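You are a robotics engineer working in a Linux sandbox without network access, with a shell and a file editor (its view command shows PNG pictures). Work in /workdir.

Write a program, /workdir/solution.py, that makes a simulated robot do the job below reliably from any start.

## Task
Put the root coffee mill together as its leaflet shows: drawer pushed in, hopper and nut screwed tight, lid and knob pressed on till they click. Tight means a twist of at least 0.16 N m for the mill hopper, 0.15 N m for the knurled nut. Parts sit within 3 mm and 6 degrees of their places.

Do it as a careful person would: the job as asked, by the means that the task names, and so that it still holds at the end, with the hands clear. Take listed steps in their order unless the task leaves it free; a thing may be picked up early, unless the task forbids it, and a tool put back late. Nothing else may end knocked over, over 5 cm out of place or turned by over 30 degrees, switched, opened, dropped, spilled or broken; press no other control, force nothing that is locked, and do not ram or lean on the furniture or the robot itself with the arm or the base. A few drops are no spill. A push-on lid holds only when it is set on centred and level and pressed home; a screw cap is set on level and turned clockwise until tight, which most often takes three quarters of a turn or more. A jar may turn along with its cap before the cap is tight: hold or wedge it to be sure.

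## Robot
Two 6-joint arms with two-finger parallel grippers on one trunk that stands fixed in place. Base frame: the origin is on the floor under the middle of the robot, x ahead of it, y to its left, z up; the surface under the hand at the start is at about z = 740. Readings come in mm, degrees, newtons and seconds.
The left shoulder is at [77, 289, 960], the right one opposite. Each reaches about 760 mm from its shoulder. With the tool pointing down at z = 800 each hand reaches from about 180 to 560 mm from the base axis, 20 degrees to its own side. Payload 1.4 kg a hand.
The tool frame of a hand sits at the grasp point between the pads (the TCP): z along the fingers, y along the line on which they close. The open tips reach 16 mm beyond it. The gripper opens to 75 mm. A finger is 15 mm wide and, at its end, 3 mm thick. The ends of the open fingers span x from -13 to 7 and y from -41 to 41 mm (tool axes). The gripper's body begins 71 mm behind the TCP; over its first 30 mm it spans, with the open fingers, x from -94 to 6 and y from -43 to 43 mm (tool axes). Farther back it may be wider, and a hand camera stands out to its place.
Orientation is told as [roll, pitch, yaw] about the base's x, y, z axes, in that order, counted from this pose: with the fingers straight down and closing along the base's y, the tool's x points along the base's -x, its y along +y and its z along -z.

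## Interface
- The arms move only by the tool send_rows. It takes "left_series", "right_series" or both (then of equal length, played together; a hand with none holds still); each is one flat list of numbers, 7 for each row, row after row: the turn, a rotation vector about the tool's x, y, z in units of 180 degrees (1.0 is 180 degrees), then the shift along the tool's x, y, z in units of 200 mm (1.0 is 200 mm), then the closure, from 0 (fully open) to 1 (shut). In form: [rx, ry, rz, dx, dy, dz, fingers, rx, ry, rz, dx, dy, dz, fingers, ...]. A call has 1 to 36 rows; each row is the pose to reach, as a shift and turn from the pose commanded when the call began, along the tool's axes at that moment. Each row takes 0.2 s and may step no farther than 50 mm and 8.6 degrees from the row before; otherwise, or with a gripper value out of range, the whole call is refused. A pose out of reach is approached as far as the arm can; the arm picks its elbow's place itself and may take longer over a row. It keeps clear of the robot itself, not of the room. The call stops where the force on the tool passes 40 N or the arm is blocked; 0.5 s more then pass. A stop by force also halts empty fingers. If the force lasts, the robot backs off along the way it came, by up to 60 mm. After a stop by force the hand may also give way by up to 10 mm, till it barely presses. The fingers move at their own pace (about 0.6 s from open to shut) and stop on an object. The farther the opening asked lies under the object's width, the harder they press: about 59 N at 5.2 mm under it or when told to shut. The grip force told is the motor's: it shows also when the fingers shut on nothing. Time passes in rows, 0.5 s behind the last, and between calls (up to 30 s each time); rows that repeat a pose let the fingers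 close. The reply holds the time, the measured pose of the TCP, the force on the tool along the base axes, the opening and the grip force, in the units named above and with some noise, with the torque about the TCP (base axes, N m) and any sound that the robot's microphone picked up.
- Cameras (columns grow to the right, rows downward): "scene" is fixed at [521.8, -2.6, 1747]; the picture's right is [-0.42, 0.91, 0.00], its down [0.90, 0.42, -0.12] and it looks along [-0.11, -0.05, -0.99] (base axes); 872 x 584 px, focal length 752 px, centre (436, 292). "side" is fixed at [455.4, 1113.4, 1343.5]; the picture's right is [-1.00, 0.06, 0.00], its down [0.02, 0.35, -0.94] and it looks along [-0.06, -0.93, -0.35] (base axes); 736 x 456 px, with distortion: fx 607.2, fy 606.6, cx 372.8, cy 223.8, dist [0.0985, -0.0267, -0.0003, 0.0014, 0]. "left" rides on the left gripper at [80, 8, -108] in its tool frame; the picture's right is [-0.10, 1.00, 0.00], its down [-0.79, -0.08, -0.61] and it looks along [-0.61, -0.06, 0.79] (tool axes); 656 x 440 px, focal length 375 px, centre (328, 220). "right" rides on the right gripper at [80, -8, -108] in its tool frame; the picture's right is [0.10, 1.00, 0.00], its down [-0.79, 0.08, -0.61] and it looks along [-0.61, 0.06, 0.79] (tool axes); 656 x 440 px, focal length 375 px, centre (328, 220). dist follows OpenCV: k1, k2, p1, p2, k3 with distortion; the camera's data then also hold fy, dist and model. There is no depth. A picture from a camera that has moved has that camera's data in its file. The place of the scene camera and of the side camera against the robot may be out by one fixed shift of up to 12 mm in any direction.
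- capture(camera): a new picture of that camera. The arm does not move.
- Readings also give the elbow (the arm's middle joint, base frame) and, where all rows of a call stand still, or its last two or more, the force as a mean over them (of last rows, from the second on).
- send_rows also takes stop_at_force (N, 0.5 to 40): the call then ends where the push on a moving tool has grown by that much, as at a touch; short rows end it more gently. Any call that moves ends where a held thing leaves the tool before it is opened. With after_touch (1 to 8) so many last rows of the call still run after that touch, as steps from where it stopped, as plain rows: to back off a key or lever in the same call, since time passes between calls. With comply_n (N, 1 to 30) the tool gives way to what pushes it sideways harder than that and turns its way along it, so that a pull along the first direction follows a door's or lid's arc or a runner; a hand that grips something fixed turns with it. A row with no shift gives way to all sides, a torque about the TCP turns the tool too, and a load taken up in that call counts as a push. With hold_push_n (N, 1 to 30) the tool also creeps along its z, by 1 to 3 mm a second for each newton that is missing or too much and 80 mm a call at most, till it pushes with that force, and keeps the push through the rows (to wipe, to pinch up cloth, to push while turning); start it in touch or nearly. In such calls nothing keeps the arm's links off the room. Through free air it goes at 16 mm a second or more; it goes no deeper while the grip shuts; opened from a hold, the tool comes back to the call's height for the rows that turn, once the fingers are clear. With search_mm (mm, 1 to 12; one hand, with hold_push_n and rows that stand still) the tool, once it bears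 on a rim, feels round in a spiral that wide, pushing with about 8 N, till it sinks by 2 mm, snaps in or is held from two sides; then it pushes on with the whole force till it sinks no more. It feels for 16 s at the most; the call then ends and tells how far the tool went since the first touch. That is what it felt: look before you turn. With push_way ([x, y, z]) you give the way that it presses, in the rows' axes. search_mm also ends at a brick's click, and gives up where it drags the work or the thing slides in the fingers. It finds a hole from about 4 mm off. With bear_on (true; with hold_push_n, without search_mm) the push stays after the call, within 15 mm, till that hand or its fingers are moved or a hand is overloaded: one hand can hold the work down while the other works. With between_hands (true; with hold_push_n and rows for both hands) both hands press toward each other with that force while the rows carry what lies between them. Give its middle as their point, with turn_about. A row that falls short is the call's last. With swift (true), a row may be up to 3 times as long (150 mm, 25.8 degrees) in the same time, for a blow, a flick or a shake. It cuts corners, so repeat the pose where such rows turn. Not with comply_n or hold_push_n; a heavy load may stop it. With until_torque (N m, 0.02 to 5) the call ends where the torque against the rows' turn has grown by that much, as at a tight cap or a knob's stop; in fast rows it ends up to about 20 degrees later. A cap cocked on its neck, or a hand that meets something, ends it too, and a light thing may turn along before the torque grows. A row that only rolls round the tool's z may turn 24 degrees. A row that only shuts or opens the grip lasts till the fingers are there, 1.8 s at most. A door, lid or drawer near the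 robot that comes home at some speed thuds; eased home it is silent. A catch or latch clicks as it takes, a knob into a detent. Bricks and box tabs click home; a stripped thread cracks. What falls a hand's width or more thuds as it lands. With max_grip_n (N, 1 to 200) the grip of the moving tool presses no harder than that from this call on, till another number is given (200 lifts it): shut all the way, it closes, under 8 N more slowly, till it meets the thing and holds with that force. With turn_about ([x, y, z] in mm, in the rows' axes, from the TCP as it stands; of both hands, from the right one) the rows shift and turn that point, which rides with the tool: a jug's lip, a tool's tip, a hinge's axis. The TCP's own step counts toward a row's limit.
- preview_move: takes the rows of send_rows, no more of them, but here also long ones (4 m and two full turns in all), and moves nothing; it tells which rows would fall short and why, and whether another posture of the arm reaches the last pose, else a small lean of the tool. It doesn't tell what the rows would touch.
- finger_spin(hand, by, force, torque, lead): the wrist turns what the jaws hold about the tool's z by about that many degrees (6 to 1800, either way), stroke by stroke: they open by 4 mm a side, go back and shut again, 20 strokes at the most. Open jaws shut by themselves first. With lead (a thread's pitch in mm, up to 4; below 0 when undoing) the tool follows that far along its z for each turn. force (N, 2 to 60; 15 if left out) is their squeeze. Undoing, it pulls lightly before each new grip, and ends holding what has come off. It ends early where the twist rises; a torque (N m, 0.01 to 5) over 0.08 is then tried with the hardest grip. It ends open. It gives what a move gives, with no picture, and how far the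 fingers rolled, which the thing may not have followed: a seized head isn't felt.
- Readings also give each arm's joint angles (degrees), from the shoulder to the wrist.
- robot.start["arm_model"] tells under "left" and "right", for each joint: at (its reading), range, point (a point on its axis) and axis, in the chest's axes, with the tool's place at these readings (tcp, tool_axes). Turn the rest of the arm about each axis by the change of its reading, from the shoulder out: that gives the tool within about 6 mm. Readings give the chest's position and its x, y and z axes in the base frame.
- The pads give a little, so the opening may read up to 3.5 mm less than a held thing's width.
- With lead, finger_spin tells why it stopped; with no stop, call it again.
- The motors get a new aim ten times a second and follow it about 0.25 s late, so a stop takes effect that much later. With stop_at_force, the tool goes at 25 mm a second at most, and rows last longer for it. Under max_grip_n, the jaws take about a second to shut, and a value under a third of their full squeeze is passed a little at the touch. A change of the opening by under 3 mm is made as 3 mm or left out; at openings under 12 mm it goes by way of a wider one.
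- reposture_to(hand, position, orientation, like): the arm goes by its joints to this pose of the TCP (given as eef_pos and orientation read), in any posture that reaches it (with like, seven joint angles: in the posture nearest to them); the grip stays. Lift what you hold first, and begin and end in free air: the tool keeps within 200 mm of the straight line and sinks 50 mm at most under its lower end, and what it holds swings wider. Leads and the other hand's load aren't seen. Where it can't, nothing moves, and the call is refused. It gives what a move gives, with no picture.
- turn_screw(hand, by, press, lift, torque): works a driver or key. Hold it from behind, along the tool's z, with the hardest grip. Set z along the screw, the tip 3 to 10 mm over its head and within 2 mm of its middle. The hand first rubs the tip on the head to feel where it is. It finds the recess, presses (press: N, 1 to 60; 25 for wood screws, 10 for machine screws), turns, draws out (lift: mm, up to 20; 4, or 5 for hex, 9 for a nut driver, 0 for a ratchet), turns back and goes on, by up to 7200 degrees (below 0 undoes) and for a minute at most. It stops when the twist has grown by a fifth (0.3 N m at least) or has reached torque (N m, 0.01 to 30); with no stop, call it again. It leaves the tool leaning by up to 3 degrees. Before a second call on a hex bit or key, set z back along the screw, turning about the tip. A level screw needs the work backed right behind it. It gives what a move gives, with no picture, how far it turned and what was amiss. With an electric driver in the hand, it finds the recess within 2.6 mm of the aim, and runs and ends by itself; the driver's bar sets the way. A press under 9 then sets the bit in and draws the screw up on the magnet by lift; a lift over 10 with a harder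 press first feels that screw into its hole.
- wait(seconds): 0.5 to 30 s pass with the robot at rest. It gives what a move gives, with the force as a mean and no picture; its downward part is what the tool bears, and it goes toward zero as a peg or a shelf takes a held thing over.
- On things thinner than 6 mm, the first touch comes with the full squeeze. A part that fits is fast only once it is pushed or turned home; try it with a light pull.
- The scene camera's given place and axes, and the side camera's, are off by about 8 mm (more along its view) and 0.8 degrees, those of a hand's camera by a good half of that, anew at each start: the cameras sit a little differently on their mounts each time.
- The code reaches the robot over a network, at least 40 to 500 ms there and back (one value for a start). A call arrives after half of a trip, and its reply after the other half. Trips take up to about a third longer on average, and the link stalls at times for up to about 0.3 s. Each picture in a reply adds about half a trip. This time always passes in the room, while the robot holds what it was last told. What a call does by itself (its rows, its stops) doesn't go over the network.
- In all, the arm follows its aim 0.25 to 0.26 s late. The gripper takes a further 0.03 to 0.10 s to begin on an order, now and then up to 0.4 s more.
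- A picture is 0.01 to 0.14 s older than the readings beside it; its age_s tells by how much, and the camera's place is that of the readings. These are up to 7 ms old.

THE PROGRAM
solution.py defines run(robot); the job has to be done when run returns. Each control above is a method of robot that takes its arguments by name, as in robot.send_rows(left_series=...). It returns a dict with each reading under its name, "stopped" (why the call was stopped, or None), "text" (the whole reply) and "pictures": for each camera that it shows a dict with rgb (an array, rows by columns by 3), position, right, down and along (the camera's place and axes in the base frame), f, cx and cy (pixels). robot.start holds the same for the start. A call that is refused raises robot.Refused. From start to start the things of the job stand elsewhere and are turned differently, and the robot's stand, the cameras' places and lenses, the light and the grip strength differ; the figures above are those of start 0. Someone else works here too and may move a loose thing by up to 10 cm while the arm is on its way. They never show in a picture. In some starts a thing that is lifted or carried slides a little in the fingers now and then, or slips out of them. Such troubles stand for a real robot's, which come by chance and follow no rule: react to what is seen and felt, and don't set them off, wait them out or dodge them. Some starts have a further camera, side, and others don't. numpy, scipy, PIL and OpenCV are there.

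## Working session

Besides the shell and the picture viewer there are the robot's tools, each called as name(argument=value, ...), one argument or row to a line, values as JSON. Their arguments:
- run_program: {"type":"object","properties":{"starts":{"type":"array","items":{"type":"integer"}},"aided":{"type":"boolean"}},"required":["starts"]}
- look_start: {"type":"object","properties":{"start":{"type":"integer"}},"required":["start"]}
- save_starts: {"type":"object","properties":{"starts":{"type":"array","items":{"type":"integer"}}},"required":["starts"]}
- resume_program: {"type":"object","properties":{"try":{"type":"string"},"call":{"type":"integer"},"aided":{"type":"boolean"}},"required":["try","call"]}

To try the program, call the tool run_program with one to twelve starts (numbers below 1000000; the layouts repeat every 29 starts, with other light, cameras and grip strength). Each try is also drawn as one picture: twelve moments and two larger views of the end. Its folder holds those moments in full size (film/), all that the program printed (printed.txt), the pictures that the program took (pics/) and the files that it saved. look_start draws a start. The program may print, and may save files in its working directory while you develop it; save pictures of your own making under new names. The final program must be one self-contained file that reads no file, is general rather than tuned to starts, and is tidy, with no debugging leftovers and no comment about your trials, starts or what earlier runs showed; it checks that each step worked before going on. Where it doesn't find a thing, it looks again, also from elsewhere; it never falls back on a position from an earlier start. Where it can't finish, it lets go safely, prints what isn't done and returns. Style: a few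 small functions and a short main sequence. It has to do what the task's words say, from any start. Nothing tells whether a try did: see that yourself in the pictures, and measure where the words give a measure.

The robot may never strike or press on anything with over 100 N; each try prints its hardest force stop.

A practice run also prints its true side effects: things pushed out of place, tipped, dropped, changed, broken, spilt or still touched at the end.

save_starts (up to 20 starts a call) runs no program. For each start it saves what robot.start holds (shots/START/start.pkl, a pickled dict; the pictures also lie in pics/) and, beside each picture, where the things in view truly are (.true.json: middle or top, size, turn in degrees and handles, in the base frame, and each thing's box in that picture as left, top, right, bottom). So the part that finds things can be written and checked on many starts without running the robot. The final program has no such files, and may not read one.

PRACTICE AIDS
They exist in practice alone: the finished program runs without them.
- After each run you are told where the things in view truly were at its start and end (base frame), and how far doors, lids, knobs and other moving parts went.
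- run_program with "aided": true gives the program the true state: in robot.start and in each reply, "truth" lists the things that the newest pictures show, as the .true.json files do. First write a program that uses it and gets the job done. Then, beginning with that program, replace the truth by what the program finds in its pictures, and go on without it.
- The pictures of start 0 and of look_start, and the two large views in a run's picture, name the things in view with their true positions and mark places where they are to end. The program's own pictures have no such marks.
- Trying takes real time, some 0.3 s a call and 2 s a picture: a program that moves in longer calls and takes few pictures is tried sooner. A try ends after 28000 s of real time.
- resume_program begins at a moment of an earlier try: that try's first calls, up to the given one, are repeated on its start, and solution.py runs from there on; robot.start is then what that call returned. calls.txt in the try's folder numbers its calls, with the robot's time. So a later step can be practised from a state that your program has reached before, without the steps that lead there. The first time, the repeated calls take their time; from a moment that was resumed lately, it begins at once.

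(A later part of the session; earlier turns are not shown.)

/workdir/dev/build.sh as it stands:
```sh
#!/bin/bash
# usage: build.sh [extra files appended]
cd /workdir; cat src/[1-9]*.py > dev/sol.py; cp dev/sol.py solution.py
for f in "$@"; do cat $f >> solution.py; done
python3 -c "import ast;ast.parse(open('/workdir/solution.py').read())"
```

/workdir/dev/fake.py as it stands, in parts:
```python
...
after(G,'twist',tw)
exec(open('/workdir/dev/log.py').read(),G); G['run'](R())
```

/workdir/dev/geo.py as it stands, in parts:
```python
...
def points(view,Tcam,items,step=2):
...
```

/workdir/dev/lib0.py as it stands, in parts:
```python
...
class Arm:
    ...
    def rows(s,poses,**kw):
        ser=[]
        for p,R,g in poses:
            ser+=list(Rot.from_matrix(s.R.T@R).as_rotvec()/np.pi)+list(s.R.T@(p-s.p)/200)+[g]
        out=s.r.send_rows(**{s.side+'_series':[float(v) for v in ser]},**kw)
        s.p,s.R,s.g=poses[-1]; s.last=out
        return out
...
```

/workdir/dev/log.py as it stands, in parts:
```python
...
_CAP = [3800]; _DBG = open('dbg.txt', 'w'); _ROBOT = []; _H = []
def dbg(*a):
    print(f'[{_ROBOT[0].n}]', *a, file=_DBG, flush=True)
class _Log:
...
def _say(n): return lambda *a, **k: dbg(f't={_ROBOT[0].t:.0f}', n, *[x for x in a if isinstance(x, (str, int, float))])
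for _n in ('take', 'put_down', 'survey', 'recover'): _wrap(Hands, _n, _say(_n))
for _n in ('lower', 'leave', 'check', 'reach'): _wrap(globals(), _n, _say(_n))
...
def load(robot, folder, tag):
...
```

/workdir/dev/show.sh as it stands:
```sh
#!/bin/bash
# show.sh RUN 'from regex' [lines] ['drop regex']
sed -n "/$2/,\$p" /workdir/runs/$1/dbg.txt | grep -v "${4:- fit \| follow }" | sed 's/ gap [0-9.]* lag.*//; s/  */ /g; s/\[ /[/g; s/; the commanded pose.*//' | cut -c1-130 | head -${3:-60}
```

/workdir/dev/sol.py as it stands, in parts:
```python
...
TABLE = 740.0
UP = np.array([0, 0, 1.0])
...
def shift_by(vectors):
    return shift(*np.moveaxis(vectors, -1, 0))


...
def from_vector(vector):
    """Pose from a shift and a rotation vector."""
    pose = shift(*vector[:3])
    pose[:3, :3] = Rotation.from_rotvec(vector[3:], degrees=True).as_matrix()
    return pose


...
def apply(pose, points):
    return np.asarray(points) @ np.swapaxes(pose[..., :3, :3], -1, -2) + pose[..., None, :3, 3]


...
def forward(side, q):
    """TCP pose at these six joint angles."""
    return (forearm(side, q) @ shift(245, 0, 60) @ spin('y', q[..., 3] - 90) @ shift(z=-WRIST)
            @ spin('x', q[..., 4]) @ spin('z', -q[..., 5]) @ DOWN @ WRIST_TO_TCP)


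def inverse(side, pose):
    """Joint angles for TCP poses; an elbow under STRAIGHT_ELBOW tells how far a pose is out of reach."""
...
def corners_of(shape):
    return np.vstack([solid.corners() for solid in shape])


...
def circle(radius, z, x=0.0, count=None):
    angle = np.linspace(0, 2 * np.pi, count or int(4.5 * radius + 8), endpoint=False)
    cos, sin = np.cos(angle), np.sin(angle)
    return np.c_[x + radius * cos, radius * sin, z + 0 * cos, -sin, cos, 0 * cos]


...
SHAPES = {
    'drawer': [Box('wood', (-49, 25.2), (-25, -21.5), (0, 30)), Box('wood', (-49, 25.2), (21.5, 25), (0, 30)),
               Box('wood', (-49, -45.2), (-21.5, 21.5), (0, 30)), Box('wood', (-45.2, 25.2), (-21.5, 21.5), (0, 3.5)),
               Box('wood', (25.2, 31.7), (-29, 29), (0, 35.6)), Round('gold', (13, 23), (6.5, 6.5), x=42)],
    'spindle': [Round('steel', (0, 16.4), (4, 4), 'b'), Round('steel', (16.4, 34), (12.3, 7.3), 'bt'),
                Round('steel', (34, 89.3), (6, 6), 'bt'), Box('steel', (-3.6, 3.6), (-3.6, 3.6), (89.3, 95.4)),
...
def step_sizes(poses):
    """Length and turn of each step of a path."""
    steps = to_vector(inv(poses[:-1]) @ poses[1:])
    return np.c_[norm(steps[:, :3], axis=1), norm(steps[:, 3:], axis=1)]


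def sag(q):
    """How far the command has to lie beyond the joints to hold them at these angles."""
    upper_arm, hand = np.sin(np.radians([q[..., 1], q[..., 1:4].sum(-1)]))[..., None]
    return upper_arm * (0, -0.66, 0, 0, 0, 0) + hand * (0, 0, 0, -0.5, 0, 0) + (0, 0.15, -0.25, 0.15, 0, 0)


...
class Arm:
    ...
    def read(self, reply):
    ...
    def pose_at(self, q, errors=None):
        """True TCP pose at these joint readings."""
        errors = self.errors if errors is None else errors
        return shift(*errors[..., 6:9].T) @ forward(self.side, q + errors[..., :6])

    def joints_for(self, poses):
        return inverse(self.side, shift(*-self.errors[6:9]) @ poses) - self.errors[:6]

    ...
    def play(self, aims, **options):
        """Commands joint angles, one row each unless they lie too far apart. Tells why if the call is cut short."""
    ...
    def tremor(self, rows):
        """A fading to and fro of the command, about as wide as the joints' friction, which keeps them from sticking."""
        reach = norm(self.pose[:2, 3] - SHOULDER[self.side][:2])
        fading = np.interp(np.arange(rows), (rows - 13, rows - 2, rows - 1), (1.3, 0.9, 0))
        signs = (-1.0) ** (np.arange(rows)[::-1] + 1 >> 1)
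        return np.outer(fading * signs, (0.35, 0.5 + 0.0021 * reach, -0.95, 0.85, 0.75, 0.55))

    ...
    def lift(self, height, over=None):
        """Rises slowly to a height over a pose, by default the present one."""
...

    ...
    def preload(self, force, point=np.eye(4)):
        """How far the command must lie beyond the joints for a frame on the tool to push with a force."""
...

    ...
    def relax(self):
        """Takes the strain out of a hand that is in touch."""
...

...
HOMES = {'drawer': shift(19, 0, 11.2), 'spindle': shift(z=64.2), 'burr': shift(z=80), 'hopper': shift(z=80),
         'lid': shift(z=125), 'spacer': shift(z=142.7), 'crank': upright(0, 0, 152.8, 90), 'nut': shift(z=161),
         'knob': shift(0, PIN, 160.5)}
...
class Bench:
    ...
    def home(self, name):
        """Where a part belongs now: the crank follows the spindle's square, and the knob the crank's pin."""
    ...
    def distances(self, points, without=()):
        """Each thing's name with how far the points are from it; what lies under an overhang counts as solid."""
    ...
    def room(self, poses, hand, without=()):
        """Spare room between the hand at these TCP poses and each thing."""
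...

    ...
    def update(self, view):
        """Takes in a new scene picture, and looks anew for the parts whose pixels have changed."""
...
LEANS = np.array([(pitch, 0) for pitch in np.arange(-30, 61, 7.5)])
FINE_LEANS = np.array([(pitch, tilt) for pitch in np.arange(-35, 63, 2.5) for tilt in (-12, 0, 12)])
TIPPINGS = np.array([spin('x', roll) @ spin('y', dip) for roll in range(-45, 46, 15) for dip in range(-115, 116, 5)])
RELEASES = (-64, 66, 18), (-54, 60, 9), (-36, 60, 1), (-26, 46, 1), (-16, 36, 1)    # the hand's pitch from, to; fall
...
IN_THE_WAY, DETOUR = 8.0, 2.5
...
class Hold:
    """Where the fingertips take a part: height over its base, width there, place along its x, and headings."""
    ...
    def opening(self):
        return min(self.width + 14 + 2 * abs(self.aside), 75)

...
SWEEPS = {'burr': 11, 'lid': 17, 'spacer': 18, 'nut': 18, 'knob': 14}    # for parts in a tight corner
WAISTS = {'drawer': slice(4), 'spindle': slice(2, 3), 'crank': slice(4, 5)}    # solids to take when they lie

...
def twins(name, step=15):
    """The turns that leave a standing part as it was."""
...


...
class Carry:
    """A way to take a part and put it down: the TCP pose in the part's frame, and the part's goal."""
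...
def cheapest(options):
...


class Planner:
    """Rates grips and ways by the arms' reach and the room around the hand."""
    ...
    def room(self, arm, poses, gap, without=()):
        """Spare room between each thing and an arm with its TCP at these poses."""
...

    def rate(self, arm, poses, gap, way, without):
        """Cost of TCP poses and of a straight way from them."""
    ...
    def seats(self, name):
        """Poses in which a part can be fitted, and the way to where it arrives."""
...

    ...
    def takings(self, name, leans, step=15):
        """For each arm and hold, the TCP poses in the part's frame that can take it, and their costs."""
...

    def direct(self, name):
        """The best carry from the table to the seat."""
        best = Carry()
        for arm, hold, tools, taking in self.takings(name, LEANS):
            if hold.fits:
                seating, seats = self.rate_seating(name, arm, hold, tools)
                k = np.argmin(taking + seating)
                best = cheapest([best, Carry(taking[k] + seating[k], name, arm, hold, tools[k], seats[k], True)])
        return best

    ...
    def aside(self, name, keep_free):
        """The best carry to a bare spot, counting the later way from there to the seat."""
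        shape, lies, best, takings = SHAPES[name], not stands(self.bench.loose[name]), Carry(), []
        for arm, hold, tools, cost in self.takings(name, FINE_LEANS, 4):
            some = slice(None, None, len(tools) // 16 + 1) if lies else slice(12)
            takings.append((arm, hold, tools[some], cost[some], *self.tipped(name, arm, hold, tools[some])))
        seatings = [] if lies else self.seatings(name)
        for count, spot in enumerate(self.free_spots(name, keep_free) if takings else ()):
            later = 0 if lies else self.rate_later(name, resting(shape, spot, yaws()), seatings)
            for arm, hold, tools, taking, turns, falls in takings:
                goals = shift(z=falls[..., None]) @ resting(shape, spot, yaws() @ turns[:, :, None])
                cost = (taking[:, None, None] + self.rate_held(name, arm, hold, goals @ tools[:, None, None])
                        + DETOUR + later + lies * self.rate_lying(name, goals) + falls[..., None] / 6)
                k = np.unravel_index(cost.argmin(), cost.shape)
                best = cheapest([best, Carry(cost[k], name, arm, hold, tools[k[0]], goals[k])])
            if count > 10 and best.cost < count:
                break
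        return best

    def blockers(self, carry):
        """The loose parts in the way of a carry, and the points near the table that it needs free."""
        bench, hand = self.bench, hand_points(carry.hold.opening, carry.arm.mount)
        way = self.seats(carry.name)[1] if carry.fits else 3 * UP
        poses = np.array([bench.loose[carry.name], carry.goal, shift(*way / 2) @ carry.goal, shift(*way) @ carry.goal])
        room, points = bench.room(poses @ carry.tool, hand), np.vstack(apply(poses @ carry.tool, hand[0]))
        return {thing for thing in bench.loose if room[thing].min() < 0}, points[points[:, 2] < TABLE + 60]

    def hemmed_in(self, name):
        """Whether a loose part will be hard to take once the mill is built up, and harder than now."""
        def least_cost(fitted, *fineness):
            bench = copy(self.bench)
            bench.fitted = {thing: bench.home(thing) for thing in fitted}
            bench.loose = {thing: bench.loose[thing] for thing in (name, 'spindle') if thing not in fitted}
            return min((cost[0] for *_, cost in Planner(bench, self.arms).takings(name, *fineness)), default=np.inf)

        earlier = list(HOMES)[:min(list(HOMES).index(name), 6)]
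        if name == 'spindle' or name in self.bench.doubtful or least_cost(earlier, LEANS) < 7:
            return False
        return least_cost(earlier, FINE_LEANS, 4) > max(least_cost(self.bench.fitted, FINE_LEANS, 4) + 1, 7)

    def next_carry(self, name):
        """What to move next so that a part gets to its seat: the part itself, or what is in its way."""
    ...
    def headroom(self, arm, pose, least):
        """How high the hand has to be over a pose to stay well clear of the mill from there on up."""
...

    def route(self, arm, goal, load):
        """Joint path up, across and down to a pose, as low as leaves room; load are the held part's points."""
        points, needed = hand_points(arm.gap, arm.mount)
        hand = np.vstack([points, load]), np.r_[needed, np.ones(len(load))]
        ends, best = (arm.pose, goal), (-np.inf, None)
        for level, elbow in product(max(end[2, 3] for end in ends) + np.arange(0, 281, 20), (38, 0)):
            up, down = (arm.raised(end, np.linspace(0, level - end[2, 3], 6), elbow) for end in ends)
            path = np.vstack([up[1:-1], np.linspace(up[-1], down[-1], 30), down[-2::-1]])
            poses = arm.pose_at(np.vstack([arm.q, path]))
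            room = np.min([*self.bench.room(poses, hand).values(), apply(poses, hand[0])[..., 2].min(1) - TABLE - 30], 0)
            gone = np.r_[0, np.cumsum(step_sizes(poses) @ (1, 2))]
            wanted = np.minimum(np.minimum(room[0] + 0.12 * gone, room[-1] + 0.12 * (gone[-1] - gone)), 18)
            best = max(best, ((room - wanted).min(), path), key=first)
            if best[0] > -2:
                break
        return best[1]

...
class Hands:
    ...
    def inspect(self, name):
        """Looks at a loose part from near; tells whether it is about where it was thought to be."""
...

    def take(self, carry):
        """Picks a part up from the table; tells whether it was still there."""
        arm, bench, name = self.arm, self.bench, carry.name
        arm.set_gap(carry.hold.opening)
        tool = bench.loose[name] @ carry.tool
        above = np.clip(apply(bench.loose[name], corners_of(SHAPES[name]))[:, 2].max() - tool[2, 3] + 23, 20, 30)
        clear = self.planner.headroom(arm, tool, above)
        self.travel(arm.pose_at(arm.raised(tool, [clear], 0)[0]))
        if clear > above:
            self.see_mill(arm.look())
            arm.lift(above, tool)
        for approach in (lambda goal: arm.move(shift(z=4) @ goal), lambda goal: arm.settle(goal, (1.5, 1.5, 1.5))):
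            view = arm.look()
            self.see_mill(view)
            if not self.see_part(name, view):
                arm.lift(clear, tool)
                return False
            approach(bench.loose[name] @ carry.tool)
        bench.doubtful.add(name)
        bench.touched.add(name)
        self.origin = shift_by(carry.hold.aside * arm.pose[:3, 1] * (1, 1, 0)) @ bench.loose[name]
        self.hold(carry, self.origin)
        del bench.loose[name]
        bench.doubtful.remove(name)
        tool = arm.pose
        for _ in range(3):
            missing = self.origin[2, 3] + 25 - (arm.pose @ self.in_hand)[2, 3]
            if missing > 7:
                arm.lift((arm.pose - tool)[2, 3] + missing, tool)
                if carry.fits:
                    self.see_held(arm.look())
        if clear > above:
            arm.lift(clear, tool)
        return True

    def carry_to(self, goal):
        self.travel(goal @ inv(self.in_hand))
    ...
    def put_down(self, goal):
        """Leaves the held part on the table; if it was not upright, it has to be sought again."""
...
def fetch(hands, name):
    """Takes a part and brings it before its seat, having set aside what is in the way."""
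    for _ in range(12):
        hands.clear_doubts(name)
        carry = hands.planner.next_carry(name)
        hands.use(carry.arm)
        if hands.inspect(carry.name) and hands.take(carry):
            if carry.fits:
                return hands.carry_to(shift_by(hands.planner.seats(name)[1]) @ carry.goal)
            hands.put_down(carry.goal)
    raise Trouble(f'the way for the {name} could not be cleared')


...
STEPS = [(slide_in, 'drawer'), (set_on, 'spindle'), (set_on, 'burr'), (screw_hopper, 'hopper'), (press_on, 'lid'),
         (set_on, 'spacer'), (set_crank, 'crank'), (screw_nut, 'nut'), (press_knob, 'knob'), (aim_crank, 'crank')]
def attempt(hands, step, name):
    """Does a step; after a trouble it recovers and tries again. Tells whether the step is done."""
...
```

```bash
cd /workdir; cat > /tmp/p.py <<'E'
import sys; sys.path.insert(0,'/tmp'); from e import sub
V,A,B,P,H,J=(f'/workdir/src/{n}.py' for n in('3_vision','4_arm','5_bench','6_plan','7_hands','8_job'))
sub(P,"TIPPINGS =","HOOK_LEANS = np.array([(pitch, tilt) for pitch in np.arange(-30, 63, 2.5) for tilt in range(-36, 37, 12)])\nTIPPINGS =")
sub(P,"        return min(self.width + 14 + 2 * abs(self.aside), 75)","        return self.width and min(self.width + 14 + 2 * abs(self.aside), 75)")
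sub(P,"WAISTS =","HOOKS = {'burr': 10, 'hopper': 42, 'lid': 14, 'spacer': 5.5}    # heights at which shut fingertips catch in a ring\nWAISTS =")
sub(P,'''    def direct(self, name):''','''    def least_taking(self, name, loose, fitted, *fineness):
        """The cost of the best grip on a part if the parts stood like this."""
        bench = copy(self.bench)
        bench.loose, bench.fitted = loose, fitted
        return min((cost[0] for *_, cost in Planner(bench, self.arms).takings(name, *fineness)), default=np.inf)

    def direct(self, name):''')
sub(P,'''            if count > 10 and best.cost < count:
                break
        return best
''','''            if count > 10 and best.cost < count:
                break
        return cheapest([best, *self.drags(name)]) if best.cost > 35 and name in HOOKS and not lies else best

    def drags(self, name):
        """Ways to draw a ring out of a corner, with the shut fingertips in its hole."""
        bench, pose, hold = self.bench, self.bench.loose[name], Hold(HOOKS[name], 0)
        every = np.vstack(twins(name, 4) @ hold.tools(HOOK_LEANS)[:, None])
        for arm in self.arms:
            cost = np.hstack([self.rate(arm, pose @ some, 0, 3 * UP, [name]) for some in np.array_split(every, 20)])
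            tools = every[cost.argsort()[:30]]
            for way in circle(50, 0, count=16)[:, :3]:
                cost, goal = self.rate(arm, pose @ tools, 0, way, [name]), shift_by(way) @ pose
                swept = apply(shift_by(np.outer((0.5, 1), way)) @ pose, corners_of(SHAPES[name]))
                if cost.min() < 60 and all(room.min() > 2 for _, room in bench.distances(swept, [name])):
                    later = self.least_taking(name, {**bench.loose, name: goal}, bench.fitted, FINE_LEANS, 8)
                    yield Carry(cost.min() + min(later, 40) + 4 * DETOUR, name, arm, hold, tools[cost.argmin()], goal)
''')
sub(P,'''        def least_cost(fitted, *fineness):
            bench = copy(self.bench)
            bench.fitted = {thing: bench.home(thing) for thing in fitted}
            bench.loose = {thing: bench.loose[thing] for thing in (name, 'spindle') if thing not in fitted}
            return min((cost[0] for *_, cost in Planner(bench, self.arms).takings(name, *fineness)), default=np.inf)

        earlier = list(HOMES)[:min(list(HOMES).index(name), 6)]
        if name == 'spindle' or name in self.bench.doubtful or least_cost(earlier, LEANS) < 7:
            return False
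        return least_cost(earlier, FINE_LEANS, 4) > max(least_cost(self.bench.fitted, FINE_LEANS, 4) + 1, 7)
''','''        bench, earlier = self.bench, list(HOMES)[:min(list(HOMES).index(name), 6)]
        later = {name: bench.loose[name]}, {thing: bench.home(thing) for thing in earlier}
        now = {thing: bench.loose[thing] for thing in (name, 'spindle')}, bench.fitted
        if name == 'spindle' or name in bench.doubtful or self.least_taking(name, *later, LEANS) < 7:
            return False
        later, now = (self.least_taking(name, *parts, FINE_LEANS, 4) for parts in (later, now))
        return later > max(now + 1, 7)
''')
sub(H,'''    def take(self, carry):
        """Picks a part up from the table; tells whether it was still there."""''','''    def descend(self, carry):
        """Lowers the hand to a part on the table by sight; tells whether the part is still there."""''')
sub(H,'''        bench.touched.add(name)
        self.origin =''','''        bench.touched.add(name)
        return True

    def drag(self, carry):
        """Draws a ring along the table by its hole."""
        arm, loose = self.arm, self.bench.loose
        path = arm.joints_for(shift_by(np.linspace((0, 0, 0), (carry.goal - loose[carry.name])[:3, 3], 20)) @ arm.pose)
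        path = np.vstack([path[[0] * 4], path])
        arm.play(path + sag(path) + arm.preload(-7 * UP) + arm.tremor(len(path)) / 2)
        loose[carry.name] = carry.goal
        arm.relax()
        arm.lift(self.planner.headroom(arm, arm.pose, 25))

    def take(self, carry):
        """Grips the part between the fingers and lifts it clear."""
        arm, bench, name = self.arm, self.bench, carry.name
        self.origin =''')
sub(H,'''        if clear > above:
            arm.lift(clear, tool)
        return True

    def carry_to''','''        clear = self.planner.headroom(arm, tool, 25)
        if clear > 25:
            arm.lift(max(clear, (arm.pose - tool)[2, 3]), tool)

    def carry_to''')
sub(J,'''        if hands.inspect(carry.name) and hands.take(carry):
            if carry.fits:
                return hands.carry_to(shift_by(hands.planner.seats(name)[1]) @ carry.goal)
            hands.put_down(carry.goal)
''','''        if not (hands.inspect(carry.name) and hands.descend(carry)):
            continue
        if not carry.hold.opening:
            hands.drag(carry)
            continue
        hands.take(carry)
        if carry.fits:
            return hands.carry_to(shift_by(hands.planner.seats(name)[1]) @ carry.goal)
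        hands.put_down(carry.goal)
''')
sub('/workdir/dev/log.py',"('take', 'put_down',","('descend', 'drag', 'take', 'put_down',")
E
python3 /tmp/p.py; dev/build.sh dev/log.py; ls dev; cat dev/res.py 2>/dev/null | head -30; cat > /tmp/t.py <<'E'
import sys; sys.path.insert(0,'/workdir/dev'); import ck, numpy as np, time
np.set_printoptions(precision=1, suppress=True, linewidth=170)
G,h=ck.get('038_start7','5'); b=h.bench; P=h.planner; globals().update(G); t=time.time()
for c in P.drags('spacer'):
    p=b.loose['spacer']@c.tool
    print(round(c.cost,1),(inv(b.mill)@c.goal)[:2,3],c.arm.joints_for(p),{k:v.round(1) for k,v in P.room(c.arm,p[None],0,['spacer']).items() if v<15})
print(time.time()-t); c=P.next_carry('spacer'); print(c.cost,c.hold,time.time()-t)
E
OMP_NUM_THREADS=1 python3 /tmp/t.py
```

```text
ba.py
build.sh
cases.py
ck.py
drop.py
dry.py
exam.pkl
fake.py
fing.py
geo.py
kin.py
lib0.py
log.py
mkexam.py
nut.py
ov.py
plot.py
rd.py
refine.py
scenes.py
show.sh
slips.py
sol.py
sum.sh
t7.py
t_align.py
t_exam.py
t_exam2.py
t_right.py
t_still.py
tdet.py
tight.py
tight2.py
top.py
tplan.py
tq.sh
tr.py
track.py
trem.py
views.py
vis.py
where.py
42.2 [-79.8 -25.3] [ 8.4 83.3 30.1 27.6 28.5  6.9] {'mill': array([-4.8]), 'table': array([12.4])}
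34.9 [-99.  -29.1] [ 8.4 83.3 30.1 27.6 28.5  6.9] {'mill': array([-4.8]), 'table': array([12.4])}
3.2187936305999756
34.89293779526345 Hold(tip=5.5, width=0, x=0.0, headings=(0,), fits=True, cost=0.0, aside=0.0) 10.173351526260376
```

```bash
cd /workdir; cat > dev/res.sh <<'E'
#!/bin/bash
# res.sh FOLDER TAG LAST : build a program that resumes from a checkpoint
cat > /tmp/res.py <<F

def run(robot):
    robot = _Log(robot); h = load(robot, '$1', '$2'); _CAP[0] = 9000
    for step in STEPS[$2:$3 + 1]:
        if not attempt(h, *step): break
    attempt(h, let_go, 'hands'); dbg('END')
F
cd /workdir; dev/build.sh dev/log.py /tmp/res.py
python3 -c "import pickle;print('call',pickle.load(open('/workdir/runs/$1/ck_$2.pkl','rb'))['n'])"
E
chmod +x dev/res.sh; dev/res.sh 038_start7 5 5; sed -n 320,325p runs/038_start7/calls.txt | cut -c1-100
```

```text
call 322
320 899.7 s send_rows
321 904.0 s send_rows
322 904.2 s capture
323 914.1 s send_rows
324 914.3 s capture
325 916.7 s send_rows
```

resume_program(
  try="038_start7",
  call=322,
)

```text
start 7: the program ran to its end; ended at 1325 s after 123 calls; force stops 1, the hardest at 40 N; side effects: mill bush on the floor; picture: runs/039_start7/film.png
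truly, at the start (base frame, mm): mill drawer middle [427.0, -162.0, 758.0], turned -10.0 degrees; burr spindle middle [474.0, -268.0, 794.0], turned -166.0 degrees; ring burr middle [543.0, 6.0, 748.0], turned -86.0 degrees; spacer ring middle [672.0, -116.0, 744.0], turned -37.0 degrees; mill crank middle [518.0, 131.0, 753.0], turned -25.0 degrees; mill hopper middle [654.0, 17.0, 765.0], turned -94.0 degrees; hopper lid middle [363.0, -300.0, 749.0], turned -169.0 degrees; knurled nut middle [284.0, -32.0, 748.0], turned -166.0 degrees; crank knob middle [439.0, 67.0, 754.0], turned 171.0 degrees; roof peg middle [252.0, -380.0, 760.0], turned -135.0 degrees; spindle block middle [474.0, -268.0, 748.0], turned -166.0 degrees; peg block middle [235.0, -397.0, 751.0], turned -135.0 degrees; roof peg middle [218.0, -414.0, 760.0], turned -135.0 degrees; leaf drying tray middle [136.0, -305.0, 751.0], turned -135.0 degrees; vent cowl middle [277.0, -475.0, 755.0], turned -135.0 degrees; coffee mill leaflet middle [676.0, -308.0, 873.0], turned -138.0 degrees
truly, at the end (base frame, mm): mill drawer middle [551.0, -97.0, 770.0], turned -135.0 degrees; burr spindle middle [564.0, -111.0, 856.0], turned -160.0 degrees; ring burr middle [564.0, -110.0, 828.0], turned -87.0 degrees; spacer ring middle [1527.0, 261.0, 11.0], turned 41.0 degrees; mill crank middle [518.0, 131.0, 753.0], turned -25.0 degrees; mill hopper middle [564.0, -111.0, 845.0], turned -1.0 degrees; hopper lid middle [563.0, -111.0, 875.0], turned -109.0 degrees; knurled nut middle [284.0, -32.0, 748.0], turned -166.0 degrees; crank knob middle [439.0, 67.0, 754.0], turned 171.0 degrees; root drying tray middle [153.0, -507.0, 751.0], turned -135.0 degrees; roof peg middle [218.0, -414.0, 760.0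], turned -135.0 degrees; vent cowl middle [277.0, -475.0, 755.0], turned -135.0 degrees; peg block middle [235.0, -397.0, 751.0], turned -135.0 degrees; roof peg middle [252.0, -380.0, 760.0], turned -135.0 degrees; leaf drying tray middle [136.0, -305.0, 751.0], turned -135.0 degrees; drying safe leaflet middle [227.0, -863.0, 873.0], turned -135.0 degrees
truly, parts that move: yellow mailer right inner wall turns from 90 (shut) to 0 (open) degrees: 0 at the start, 0 to 0 on the way, 0 at the end; yellow mailer right wall top turns from 90 (shut) to 0 (open) degrees: 0 at the start, 0 to 0 on the way, 0 at the end
Trouble with the spacer: the right arm did not arrive: stopped in row 14 (right hand): the force on the tool passed its limit at 40 N (the readings are from after the stop); the commanded pose is now the measured one
Trouble with the spacer: there is no way to take the spacer
Trouble with the spacer: there is no way to take the spacer
Trouble with the spacer: there is no way to take the spacer
Trouble with the spacer: there is no way to take the spacer
Trouble with the spacer: there is no way to take the spacer
```

```bash
cd /workdir; dev/show.sh 039_start7 'STEP set_on spacer' 70 ' fit spacer s=0.[0123]\| fit mill'
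```

```text
[0] t=0 STEP set_on spacer
[0] CARRY spacer right pitch 45 45 cost 34.9 tip 6 ('aside', array([662.2, -152.1]), 0)
[1] follow r 24 miss [0.6 0.4 -0.2] 
[2] fit spacer s=0.60 n=146 d=[-0.9 -1.3 -0. 0. 0. 0. ]
[2] fit spacer s=0.60 n=146 d=[0.9 0.4 -0. 0. 0. 0. ]
[2] fit spacer s=0.61 n=146 d=[0.3 0.2 -0.3 -0. 0. 0. ]
[2] t=917 descend
[4] follow r 40 miss [0.2 1.9 -4.9] 
[6] follow r 10 miss [-1.4 -1. 4.3] 
[7] fit spacer s=0.71 n=138 d=[0.6 0.2 -0.6 -0. 0.1 -0. ]
[8] follow r 7 miss [5.8 0.5 13.5] 
[10] follow r 9 miss [2.9 -1.1 1.3] 
[10] CARRY spacer right pitch 48 48 cost 53.3 tip 6 ('aside', array([661.9, -153.4]), 0)
[11] follow r 25 miss [-2.2 -0.7 -6.2] 
[12] fit spacer s=0.63 n=148 d=[-0.6 -0.6 -0. 0. -0. -0. ]
[12] fit spacer s=0.63 n=148 d=[0.6 0.3 -0. 0. -0. -0. ]
[12] fit spacer s=0.63 n=148 d=[0. 0. -0. 0. 0. 0.]
[12] t=954 descend
[14] follow r 28 miss [1. 1.1 -0.4] 
[16] follow r 9 miss [0.8 1.5 1.4] 
[17] fit spacer s=0.63 n=138 d=[-0.2 -0.6 -0.4 -0. 0.1 -0. ]
[18] follow r 2 miss [-0.2 -0.3 1.8] 
[19] fit spacer s=0.62 n=131 d=[-0.4 -0.5 0.4 0. -0.1 0. ]
[20] follow r 0 miss [-0.2 0.2 3.5] 
[21] follow r 0 miss [-0.4 0.5 0.1] 
[21] t=981 drag
[24] follow r 3 miss [-1.5 0.8 -3.7] 
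[24] t=992 survey
[26] follow r 80 miss [0.4 2. 4.2] 
[28] DOUBTFUL {'spacer'}
[31] follow r 81 miss [0.5 -1. 5.3] 
[32] fit spacer s=0.67 n=149 d=[1.3 0.6 -0.3 0.5 0.2 -0. ]
[32] fit spacer s=0.40 n=155 d=[-0. -2.7 1.5 -0. 18.6 19.1]
[32] fit spacer s=0.43 n=148 d=[-0. 1.4 0.8 4.5 -9.3 10.1]
[32] fit spacer s=0.44 n=148 d=[0.9 0.1 -0.8 4.4 -9.3 10.2]
[33] follow r 19 miss [-1. 0.7 -4.1] 
[34] fit spacer s=0.65 n=144 d=[0.5 0.7 -0.2 -0.4 -0.4 -0. ]
[34] EXAM spacer True [684.3 -135.4 744.5] -> [666.6 -132.2 744.5] tilt 0
[34] CARRY spacer right pitch 50 50 cost 19.5 tip 2 ('aside', array([435.7, -22.7]), 0)
[35] follow r 18 miss [0.6 0.9 -1.8] 
[36] fit spacer s=0.60 n=148 d=[0.1 0.9 -0. 0. -0. 0. ]
[36] fit spacer s=0.60 n=148 d=[0.9 0.3 -0. 0. 0. 0. ]
[36] fit spacer s=0.61 n=148 d=[0.3 0.2 -0.3 -0. 0. 0. ]
[36] t=1033 descend
[38] follow r 25 miss [-2.7 -0.8 -2.7] 
[40] follow r 3 miss [-0.2 -0.2 -3.1] 
[41] fit spacer s=0.72 n=139 d=[0.2 -0.5 -0.6 0. 0.1 -0. ]
[42] follow r 1 miss [1.9 -0.1 3.7] 
[43] fit spacer s=0.66 n=139 d=[-0.5 -0.7 -0.4 0. 0.1 -0. ]
[44] follow r 0 miss [0.7 0.2 3.1] 
[45] follow r 0 miss [0.2 1. 0.8] 
[45] t=1059 take
[47] follow r 2 miss [1.1 0.1 1.3] 
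[48] follow r 1 miss [-1.2 -0.1 -3.9] 
[48] t=1068 put_down
[49] EVENT {'stopped': 'stopped in row 14 (right hand): the force on the tool passed its limit at 40 N (the readings are from afte
[49] TROUBLE the right arm did not arrive: stopped in row 14 (right hand): the force on the tool passed its limit at 40 N (the rea
[49] t=1071 recover
[50] EVENT {'heard': 'thud, thud'}
[52] follow r 6 miss [0.1 1.6 0.5] 
[52] t=1080 survey
[54] follow r 95 miss [1.5 -0.3 4.7] 
[55] DOUBTFUL {'spacer'}
[55] t=1089 survey
[56] DOUBTFUL {'spacer'}
[59] follow r 84 miss [-0.9 2.7 2.9] 
[61] follow r 56 miss [0.7 1.8 -0.9] 
[62] EXAM spacer False [476.5 -194.9 744.5] -> [474.8 -198.6 751.9] tilt 107
[64] follow r 87 miss [-0.3 0.3 -0.2] 
[67] follow l 95 miss [-1.1 -1. -0. ] 
```

```bash
cd /workdir; cat > /tmp/t.py <<'E'
import sys; sys.path.insert(0,'/workdir/dev'); import ck, rd, numpy as np, time, pickle
np.set_printoptions(precision=0, suppress=True, linewidth=190)
G,h=ck.get('039_start7','10'); b=h.bench; P=h.planner; globals().update(G); L=rd.load('/workdir/runs/039_start7',False); arm=h.arms[1]
b.loose.pop('spacer',None)
for n in 45,46,47,48,49,50:
    arm.read(L[n][2]); r=P.room(arm,arm.pose[None],22)
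    print(n,len(L[n][1]['right_series'])//7,(inv(b.mill)@arm.pose)[:3,3],arm.q,arm.gap,L[n][2]['right_contact_force'],{k:v for k,v in r.items() if v<25})
arm.read(L[48][2]); p0=forward('right',arm.rest); rows=np.array(L[49][1]['right_series']).reshape(-1,7)
for k,row in enumerate(rows[:20]):
    q=inverse('right',p0@from_vector(np.r_[row[3:6]*200,row[:3]*180])); q=q-sag(q); p=arm.pose_at(q); r=P.room(arm,p[None],22)
    print(k+1,(inv(b.mill)@p)[:3,3],q,{k:v[0].round() for k,v in r.items() if v<25})
E
OMP_NUM_THREADS=1 python3 /tmp/t.py | sed 's/np.float64//g'
```

```text
45 14 [-87. -43.  16.] [  6.  78.  41.  26.  36. -18.] 36.0 [-2.6, -1.3, -1.0] {'hopper': array([21.]), 'mill': array([-4.]), 'leaflet': array([9.]), 'table': array([-1.])}
46 2 [-87. -43.  17.] [  6.  78.  41.  25.  36. -18.] 20.3 [-0.4, -0.9, -0.1] {'hopper': array([20.]), 'mill': array([-4.]), 'leaflet': array([9.]), 'table': array([-0.])}
47 18 [-87. -44.  43.] [  6.  75.  40.  28.  36. -18.] 20.3 [7.1, 0.2, -0.9] {'hopper': array([20.]), 'mill': array([7.]), 'leaflet': array([23.]), 'table': array([25.])}
48 15 [-86. -42.  48.] [  6.  74.  41.  29.  36. -18.] 20.3 [1.1, 0.1, -1.4] {'hopper': array([19.]), 'lid': array([24.]), 'mill': array([7.])}
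49 30 [ 23.  -3. 195.] [ 21.  25. 105.  -6.   2.   2.] 0.0 [0.5, -3.4, 0.5] {'spindle': array([14.])}
50 2 [  9.  -6. 205.] [ 20.  25. 104.  -8.   1.   1.] 14.0 [-2.5, -2.3, 1.5] {}
1 [-86. -42.  59.] [  6.  73.  40.  31.  36. -18.] {'hopper': (19.0), 'lid': (21.0), 'mill': (11.0)}
2 [-85. -41.  80.] [  6.  71.  39.  34.  36. -18.] {'hopper': (19.0), 'lid': (19.0), 'mill': (17.0)}
3 [-83. -38. 111.] [  6.  68.  39.  38.  36. -18.] {'mill': (25.0)}
4 [-80. -32. 142.] [  6.  64.  40.  41.  36. -18.] {}
5 [-70. -29. 166.] [  7.  60.  42.  42.  35. -18.] {}
6 [-39. -36. 171.] [ 10.  53.  53.  36.  31. -13.] {}
7 [ -8. -37. 174.] [14. 47. 64. 30. 27. -9.] {'spindle': (23.0)}
8 [ 24. -32. 176.] [17. 41. 74. 25. 23. -6.] {'spindle': (15.0)}
9 [ 54. -24. 177.] [20. 35. 84. 19. 20. -2.] {}
10 [ 83. -11. 176.] [23. 30. 94. 14. 16.  2.] {}
11 [110.   5. 174.] [ 26.  24. 103.   8.  13.   5.] {}
12 [134.  24. 172.] [ 29.  19. 112.   3.  10.   8.] {}
13 [155.  44. 166.] [ 31.  15. 120.  -2.   7.  11.] {}
14 [155.  44. 133.] [ 31.  19. 124.  -9.   7.  11.] {}
15 [156.  44. 101.] [ 31.  24. 126. -16.   7.  12.] {}
16 [156.  44.  68.] [ 31.  29. 127. -23.   7.  12.] {}
17 [156.  44.  46.] [ 31.  33. 128. -28.   7.  12.] {}
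18 [163.  46.  20.] [ 32.  38. 126. -29.   8.  12.] {'table': (9.0)}
19 [163.  46.  21.] [ 32.  38. 126. -29.   8.  12.] {'table': (9.0)}
20 [149.  43.  49.] [ 31.  33. 129. -31.   6.  11.] {}
```

```bash
cd /workdir; cat > /tmp/p.py <<'E'
import sys; sys.path.insert(0,'/tmp'); from e import sub
V,A,B,P,H,J=(f'/workdir/src/{n}.py' for n in('3_vision','4_arm','5_bench','6_plan','7_hands','8_job'))
sub(P,'''        """Joint path up, across and down to a pose, as low as leaves room; load are the held part's points."""''',
'''        """Joint path up, across and down to a pose, as low as leaves room for an arm that trails below it.

        load are the held part's points in tool axes.
        """''')
sub(P,'''            room = np.min([*self.bench.room(poses, hand).values(), apply(poses, hand[0])[..., 2].min(1) - TABLE - 30], 0)
            gone = np.r_[0, np.cumsum(step_sizes(poses) @ (1, 2))]
            wanted = np.minimum(np.minimum(room[0] + 0.12 * gone, room[-1] + 0.12 * (gone[-1] - gone)), 18)
''','''            gone = np.r_[0, np.cumsum(step_sizes(poses) @ (1, 2))]
            ramps = 0.12 * np.array([gone, gone[-1] - gone])
            poses[5:-5, 2, 3] -= np.minimum(ramps.min(0), 18)[5:-5]
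            room = np.min([*self.bench.room(poses, hand).values(), apply(poses, hand[0])[..., 2].min(1) - TABLE - 20], 0)
            wanted = np.minimum((room[[0, -1], None] + ramps).min(0), 18)
''')
E
python3 /tmp/p.py; dev/res.sh 038_start7 5 5
```

```text
call 322
```

resume_program(
  try="038_start7",
  call=322,
)

```text
start 7: the program ran to its end; ended at 1696 s after 233 calls; force stops 0; side effects: mill bush on the floor; picture: runs/040_start7/film.png
truly, at the start (base frame, mm): mill drawer middle [427.0, -162.0, 758.0], turned -10.0 degrees; burr spindle middle [474.0, -268.0, 794.0], turned -166.0 degrees; ring burr middle [543.0, 6.0, 748.0], turned -86.0 degrees; spacer ring middle [672.0, -116.0, 744.0], turned -37.0 degrees; mill crank middle [518.0, 131.0, 753.0], turned -25.0 degrees; mill hopper middle [654.0, 17.0, 765.0], turned -94.0 degrees; hopper lid middle [363.0, -300.0, 749.0], turned -169.0 degrees; knurled nut middle [284.0, -32.0, 748.0], turned -166.0 degrees; crank knob middle [439.0, 67.0, 754.0], turned 171.0 degrees; roof peg middle [252.0, -380.0, 760.0], turned -135.0 degrees; spindle block middle [474.0, -268.0, 748.0], turned -166.0 degrees; peg block middle [235.0, -397.0, 751.0], turned -135.0 degrees; roof peg middle [218.0, -414.0, 760.0], turned -135.0 degrees; leaf drying tray middle [136.0, -305.0, 751.0], turned -135.0 degrees; vent cowl middle [277.0, -475.0, 755.0], turned -135.0 degrees; coffee mill leaflet middle [676.0, -308.0, 873.0], turned -138.0 degrees
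truly, at the end (base frame, mm): mill drawer middle [551.0, -97.0, 770.0], turned -135.0 degrees; burr spindle middle [564.0, -111.0, 856.0], turned -150.0 degrees; spacer ring middle [637.0, 247.0, 4.0], turned -104.0 degrees; mill crank middle [518.0, 131.0, 753.0], turned -25.0 degrees; mill hopper middle [564.0, -111.0, 845.0], turned -1.0 degrees; hopper lid middle [563.0, -111.0, 875.0], turned -119.0 degrees; knurled nut middle [284.0, -32.0, 748.0], turned -166.0 degrees; crank knob middle [439.0, 67.0, 754.0], turned 171.0 degrees; root drying tray middle [153.0, -507.0, 751.0], turned -135.0 degrees; roof peg middle [218.0, -414.0, 760.0], turned -135.0 degrees; vent cowl middle [277.0, -475.0, 755.0], turned -135.0 degrees; peg block middle [235.0, -397.0, 751.0], turned -135.0 degrees; roof peg middle [252.0, -380.0, 760.0], turned -135.0 degrees; leaf drying tray middle [136.0, -305.0, 751.0], turned -135.0 degrees; drying safe leaflet middle [227.0, -863.0, 873.0], turned -135.0 degrees; mesh screen middle [-88.0, -805.0, 799.0], turned -45.0 degrees
truly, parts that move: yellow mailer right inner wall turns from 90 (shut) to 0 (open) degrees: 0 at the start, 0 to 0 on the way, 0 at the end
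Trouble with the spacer: the right arm did not arrive: stopped in row 14 (right hand): the held thing left the tool; the commanded pose is now the measured one
Trouble with the spacer: the spacer was not found
Trouble with the spacer: the spacer was not found
Trouble with the spacer: there is no way to take the spacer
Trouble with the spacer: there is no way to take the spacer
Trouble with the spacer: there is no way to take the spacer
Trouble with the spacer: there is no way to take the spacer
Trouble with the spacer: there is no way to take the spacer
```

```bash
cd /workdir; dev/show.sh 040_start7 'STEP set_on spacer' 48 ' fit '; cat > /tmp/t.py <<'E'
import sys; sys.path.insert(0,'/workdir/dev'); import ck, rd, numpy as np, time, pickle
np.set_printoptions(precision=0, suppress=True, linewidth=190)
G,h=ck.get('040_start7','10'); b=h.bench; P=h.planner; globals().update(G); L=rd.load('/workdir/runs/040_start7',False); arm=h.arms[1]
b.loose.pop('spacer',None); N=next(n for n in range(len(L)) if 'left the tool' in L[n][2]['text'])
for n in range(N-4,N+1):
    arm.read(L[n][2]); r=P.room(arm,arm.pose[None],22)
    print(n,len(L[n][1]['right_series'])//7,(inv(b.mill)@arm.pose)[:3,3],arm.q,arm.gap,L[n][2]['right_contact_force'],{k:v for k,v in r.items() if v<25})
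arm.read(L[N-1][2]); p0=forward('right',arm.rest); rows=np.array(L[N][1]['right_series']).reshape(-1,7)
for k,row in enumerate(rows[:20]):
    q=inverse('right',p0@from_vector(np.r_[row[3:6]*200,row[:3]*180])); q=q-sag(q); p=arm.pose_at(q); r=P.room(arm,p[None],22)
    print(k+1,(inv(b.mill)@p)[:3,3],q,{k:v[0].round() for k,v in r.items() if v<25})
E
OMP_NUM_THREADS=1 python3 /tmp/t.py | sed 's/np.float64//g'
```

```text
[0] t=0 STEP set_on spacer
[0] CARRY spacer right pitch 45 45 cost 34.9 tip 6 ('aside', array([662.2, -152.1]), 0)
[1] follow r 24 miss [0.6 -0.3 0.5] 
[2] t=916 descend
[4] follow r 40 miss [0.1 2.6 -0.3] 
[6] follow r 8 miss [-0.6 0.8 3.8] 
[8] follow r 5 miss [5.6 -2.7 5.1] 
[10] follow r 9 miss [4.1 0.1 9.2] 
[10] CARRY spacer right pitch 48 48 cost 53.0 tip 6 ('aside', array([663.1, -152.1]), 0)
[11] follow r 25 miss [-2.2 -0.2 -7. ] 
[12] t=952 descend
[14] follow r 28 miss [-3.5 0.3 -9.2] 
[16] follow r 8 miss [-0.7 0.9 -2. ] 
[18] follow r 1 miss [-0.1 -0.9 2. ] 
[20] follow r 1 miss [0.6 0.2 3.8] 
[21] follow r 0 miss [-0.1 0.8 0. ] 
[21] t=978 drag
[24] follow r 3 miss [-1.1 1.1 -3.5] 
[24] t=989 survey
[26] follow r 80 miss [1. 1.4 3.3] 
[28] DOUBTFUL {'spacer'}
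[31] follow r 81 miss [-1.3 -1. 1. ] 
[33] follow r 19 miss [0. 0.3 -1.5] 
[34] EXAM spacer True [684.6 -137. 744.5] -> [667.5 -131.5 744.5] tilt 0
[34] CARRY spacer right pitch 50 50 cost 19.2 tip 2 ('aside', array([435.7, -22.7]), 0)
[35] follow r 18 miss [1. 0.6 0.4] 
[36] t=1029 descend
[38] follow r 25 miss [-0.9 0.5 0.4] 
[40] follow r 4 miss [-2.8 0.6 -5.6] 
[42] follow r 1 miss [3.7 0.4 6. ] 
[44] follow r 1 miss [0.4 -0.3 0.7] 
[44] t=1050 take
[46] follow r 2 miss [-1.6 -0.8 -6.3] 
[47] follow r 1 miss [-0.8 -0.3 -4.4] 
[47] t=1060 put_down
[48] EVENT {'stopped': 'stopped in row 14 (right hand): the held thing left the tool
[48] TROUBLE the right arm did not arrive: stopped in row 14 (right hand): the held thing left the tool
[48] t=1063 recover
[49] EVENT {'heard': 'thud, thud'}
[51] follow r 6 miss [1.8 -0.1 1.6] 
[51] t=1071 survey
[53] follow r 104 miss [-1.1 -2.3 3.3] 
[54] DOUBTFUL {'spacer'}
[54] t=1081 survey
[55] DOUBTFUL {'spacer'}
[58] follow r 90 miss [0.8 0.3 4.3] 
[60] follow r 54 miss [-3.2 0.8 -3.5] 
[61] EXAM spacer False [417.4 -171.1 744.5] -> [408.5 -176.9 751.7] tilt 100
44 15 [-89. -44.  17.] [  6.  78.  40.  25.  36. -18.] 36.0 [2.3, -0.2, -1.3] {'hopper': array([22.]), 'mill': array([-2.]), 'leaflet': array([8.]), 'table': array([-1.])}
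45 2 [-89. -45.  17.] [  6.  78.  40.  26.  36. -18.] 20.3 [-3.0, -1.1, -0.9] {'hopper': array([22.]), 'mill': array([-2.]), 'leaflet': array([8.]), 'table': array([-0.])}
46 18 [-89. -44.  36.] [  6.  76.  40.  28.  36. -18.] 20.3 [8.1, -0.1, -1.7] {'hopper': array([21.]), 'mill': array([2.]), 'leaflet': array([18.]), 'table': array([19.])}
47 15 [-89. -45.  48.] [  6.  75.  39.  30.  36. -18.] 20.3 [1.8, 0.3, -1.3] {'hopper': array([21.]), 'mill': array([9.])}
48 32 [149.  42. 176.] [ 30.  15. 114.   6.   9.  10.] 0.0 [1.1, -0.5, -3.1] {}
1 [-89. -44.  58.] [  6.  74.  38.  31.  36. -18.] {'hopper': (21.0), 'lid': (24.0), 'mill': (13.0)}
2 [-89. -44.  78.] [  6.  73.  36.  35.  36. -18.] {'hopper': (21.0), 'lid': (21.0), 'mill': (20.0)}
3 [-88. -43. 109.] [  6.  72.  31.  41.  36. -18.] {}
4 [-85. -38. 139.] [  6.  69.  29.  46.  36. -18.] {}
5 [-83. -33. 169.] [  6.  66.  30.  49.  36. -18.] {}
6 [-68. -34. 188.] [  7.  61.  34.  48.  34. -16.] {}
7 [-38. -41. 194.] [ 11.  54.  46.  42.  30. -12.] {}
8 [ -7. -42. 198.] [14. 48. 57. 36. 26. -8.] {}
9 [ 23. -37. 201.] [17. 41. 68. 30. 23. -5.] {}
10 [ 52. -28. 201.] [20. 35. 79. 24. 19. -1.] {}
11 [ 80. -15. 200.] [23. 29. 88. 19. 16.  2.] {}
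12 [106.   1. 198.] [26. 24. 98. 14. 13.  5.] {}
13 [129.  20. 194.] [ 28.  18. 107.   9.  10.   8.] {}
14 [151.  41. 189.] [ 31.  13. 116.   4.   7.  11.] {}
15 [154.  44. 161.] [ 31.  15. 120.  -3.   7.  12.] {}
16 [154.  44. 130.] [ 31.  19. 123. -10.   7.  12.] {}
17 [154.  44.  99.] [ 31.  24. 126. -17.   7.  12.] {}
18 [154.  45.  68.] [ 31.  29. 127. -23.   7.  12.] {}
19 [154.  44.  47.] [ 31.  33. 127. -28.   7.  12.] {}
20 [162.  47.  21.] [ 32.  38. 126. -29.   7.  13.] {'table': (9.0)}
```

```bash
cd /workdir; ls; wc -l src/*.py; cat dev/build.sh; ls runs | tail -20
```

```text
dev
pics
runs
shots
solution.py
src
start0
   135 src/1_geometry.py
   211 src/2_shapes.py
   259 src/3_vision.py
   235 src/4_arm.py
   269 src/5_bench.py
   440 src/6_plan.py
   388 src/7_hands.py
   384 src/8_job.py
  2321 total
#!/bin/bash
# usage: build.sh [extra files appended]
cd /workdir; cat src/[1-9]*.py > dev/sol.py; cp dev/sol.py solution.py
for f in "$@"; do cat $f >> solution.py; done
python3 -c "import ast;ast.parse(open('/workdir/solution.py').read())"
037_start19
037_start21
037_start26
037_start5
037_start7
037_start8
038_start10
038_start11
038_start13
038_start16
038_start17
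038_start18
038_start20
038_start21
038_start22
038_start23
038_start28
038_start7
039_start7
040_start7
```

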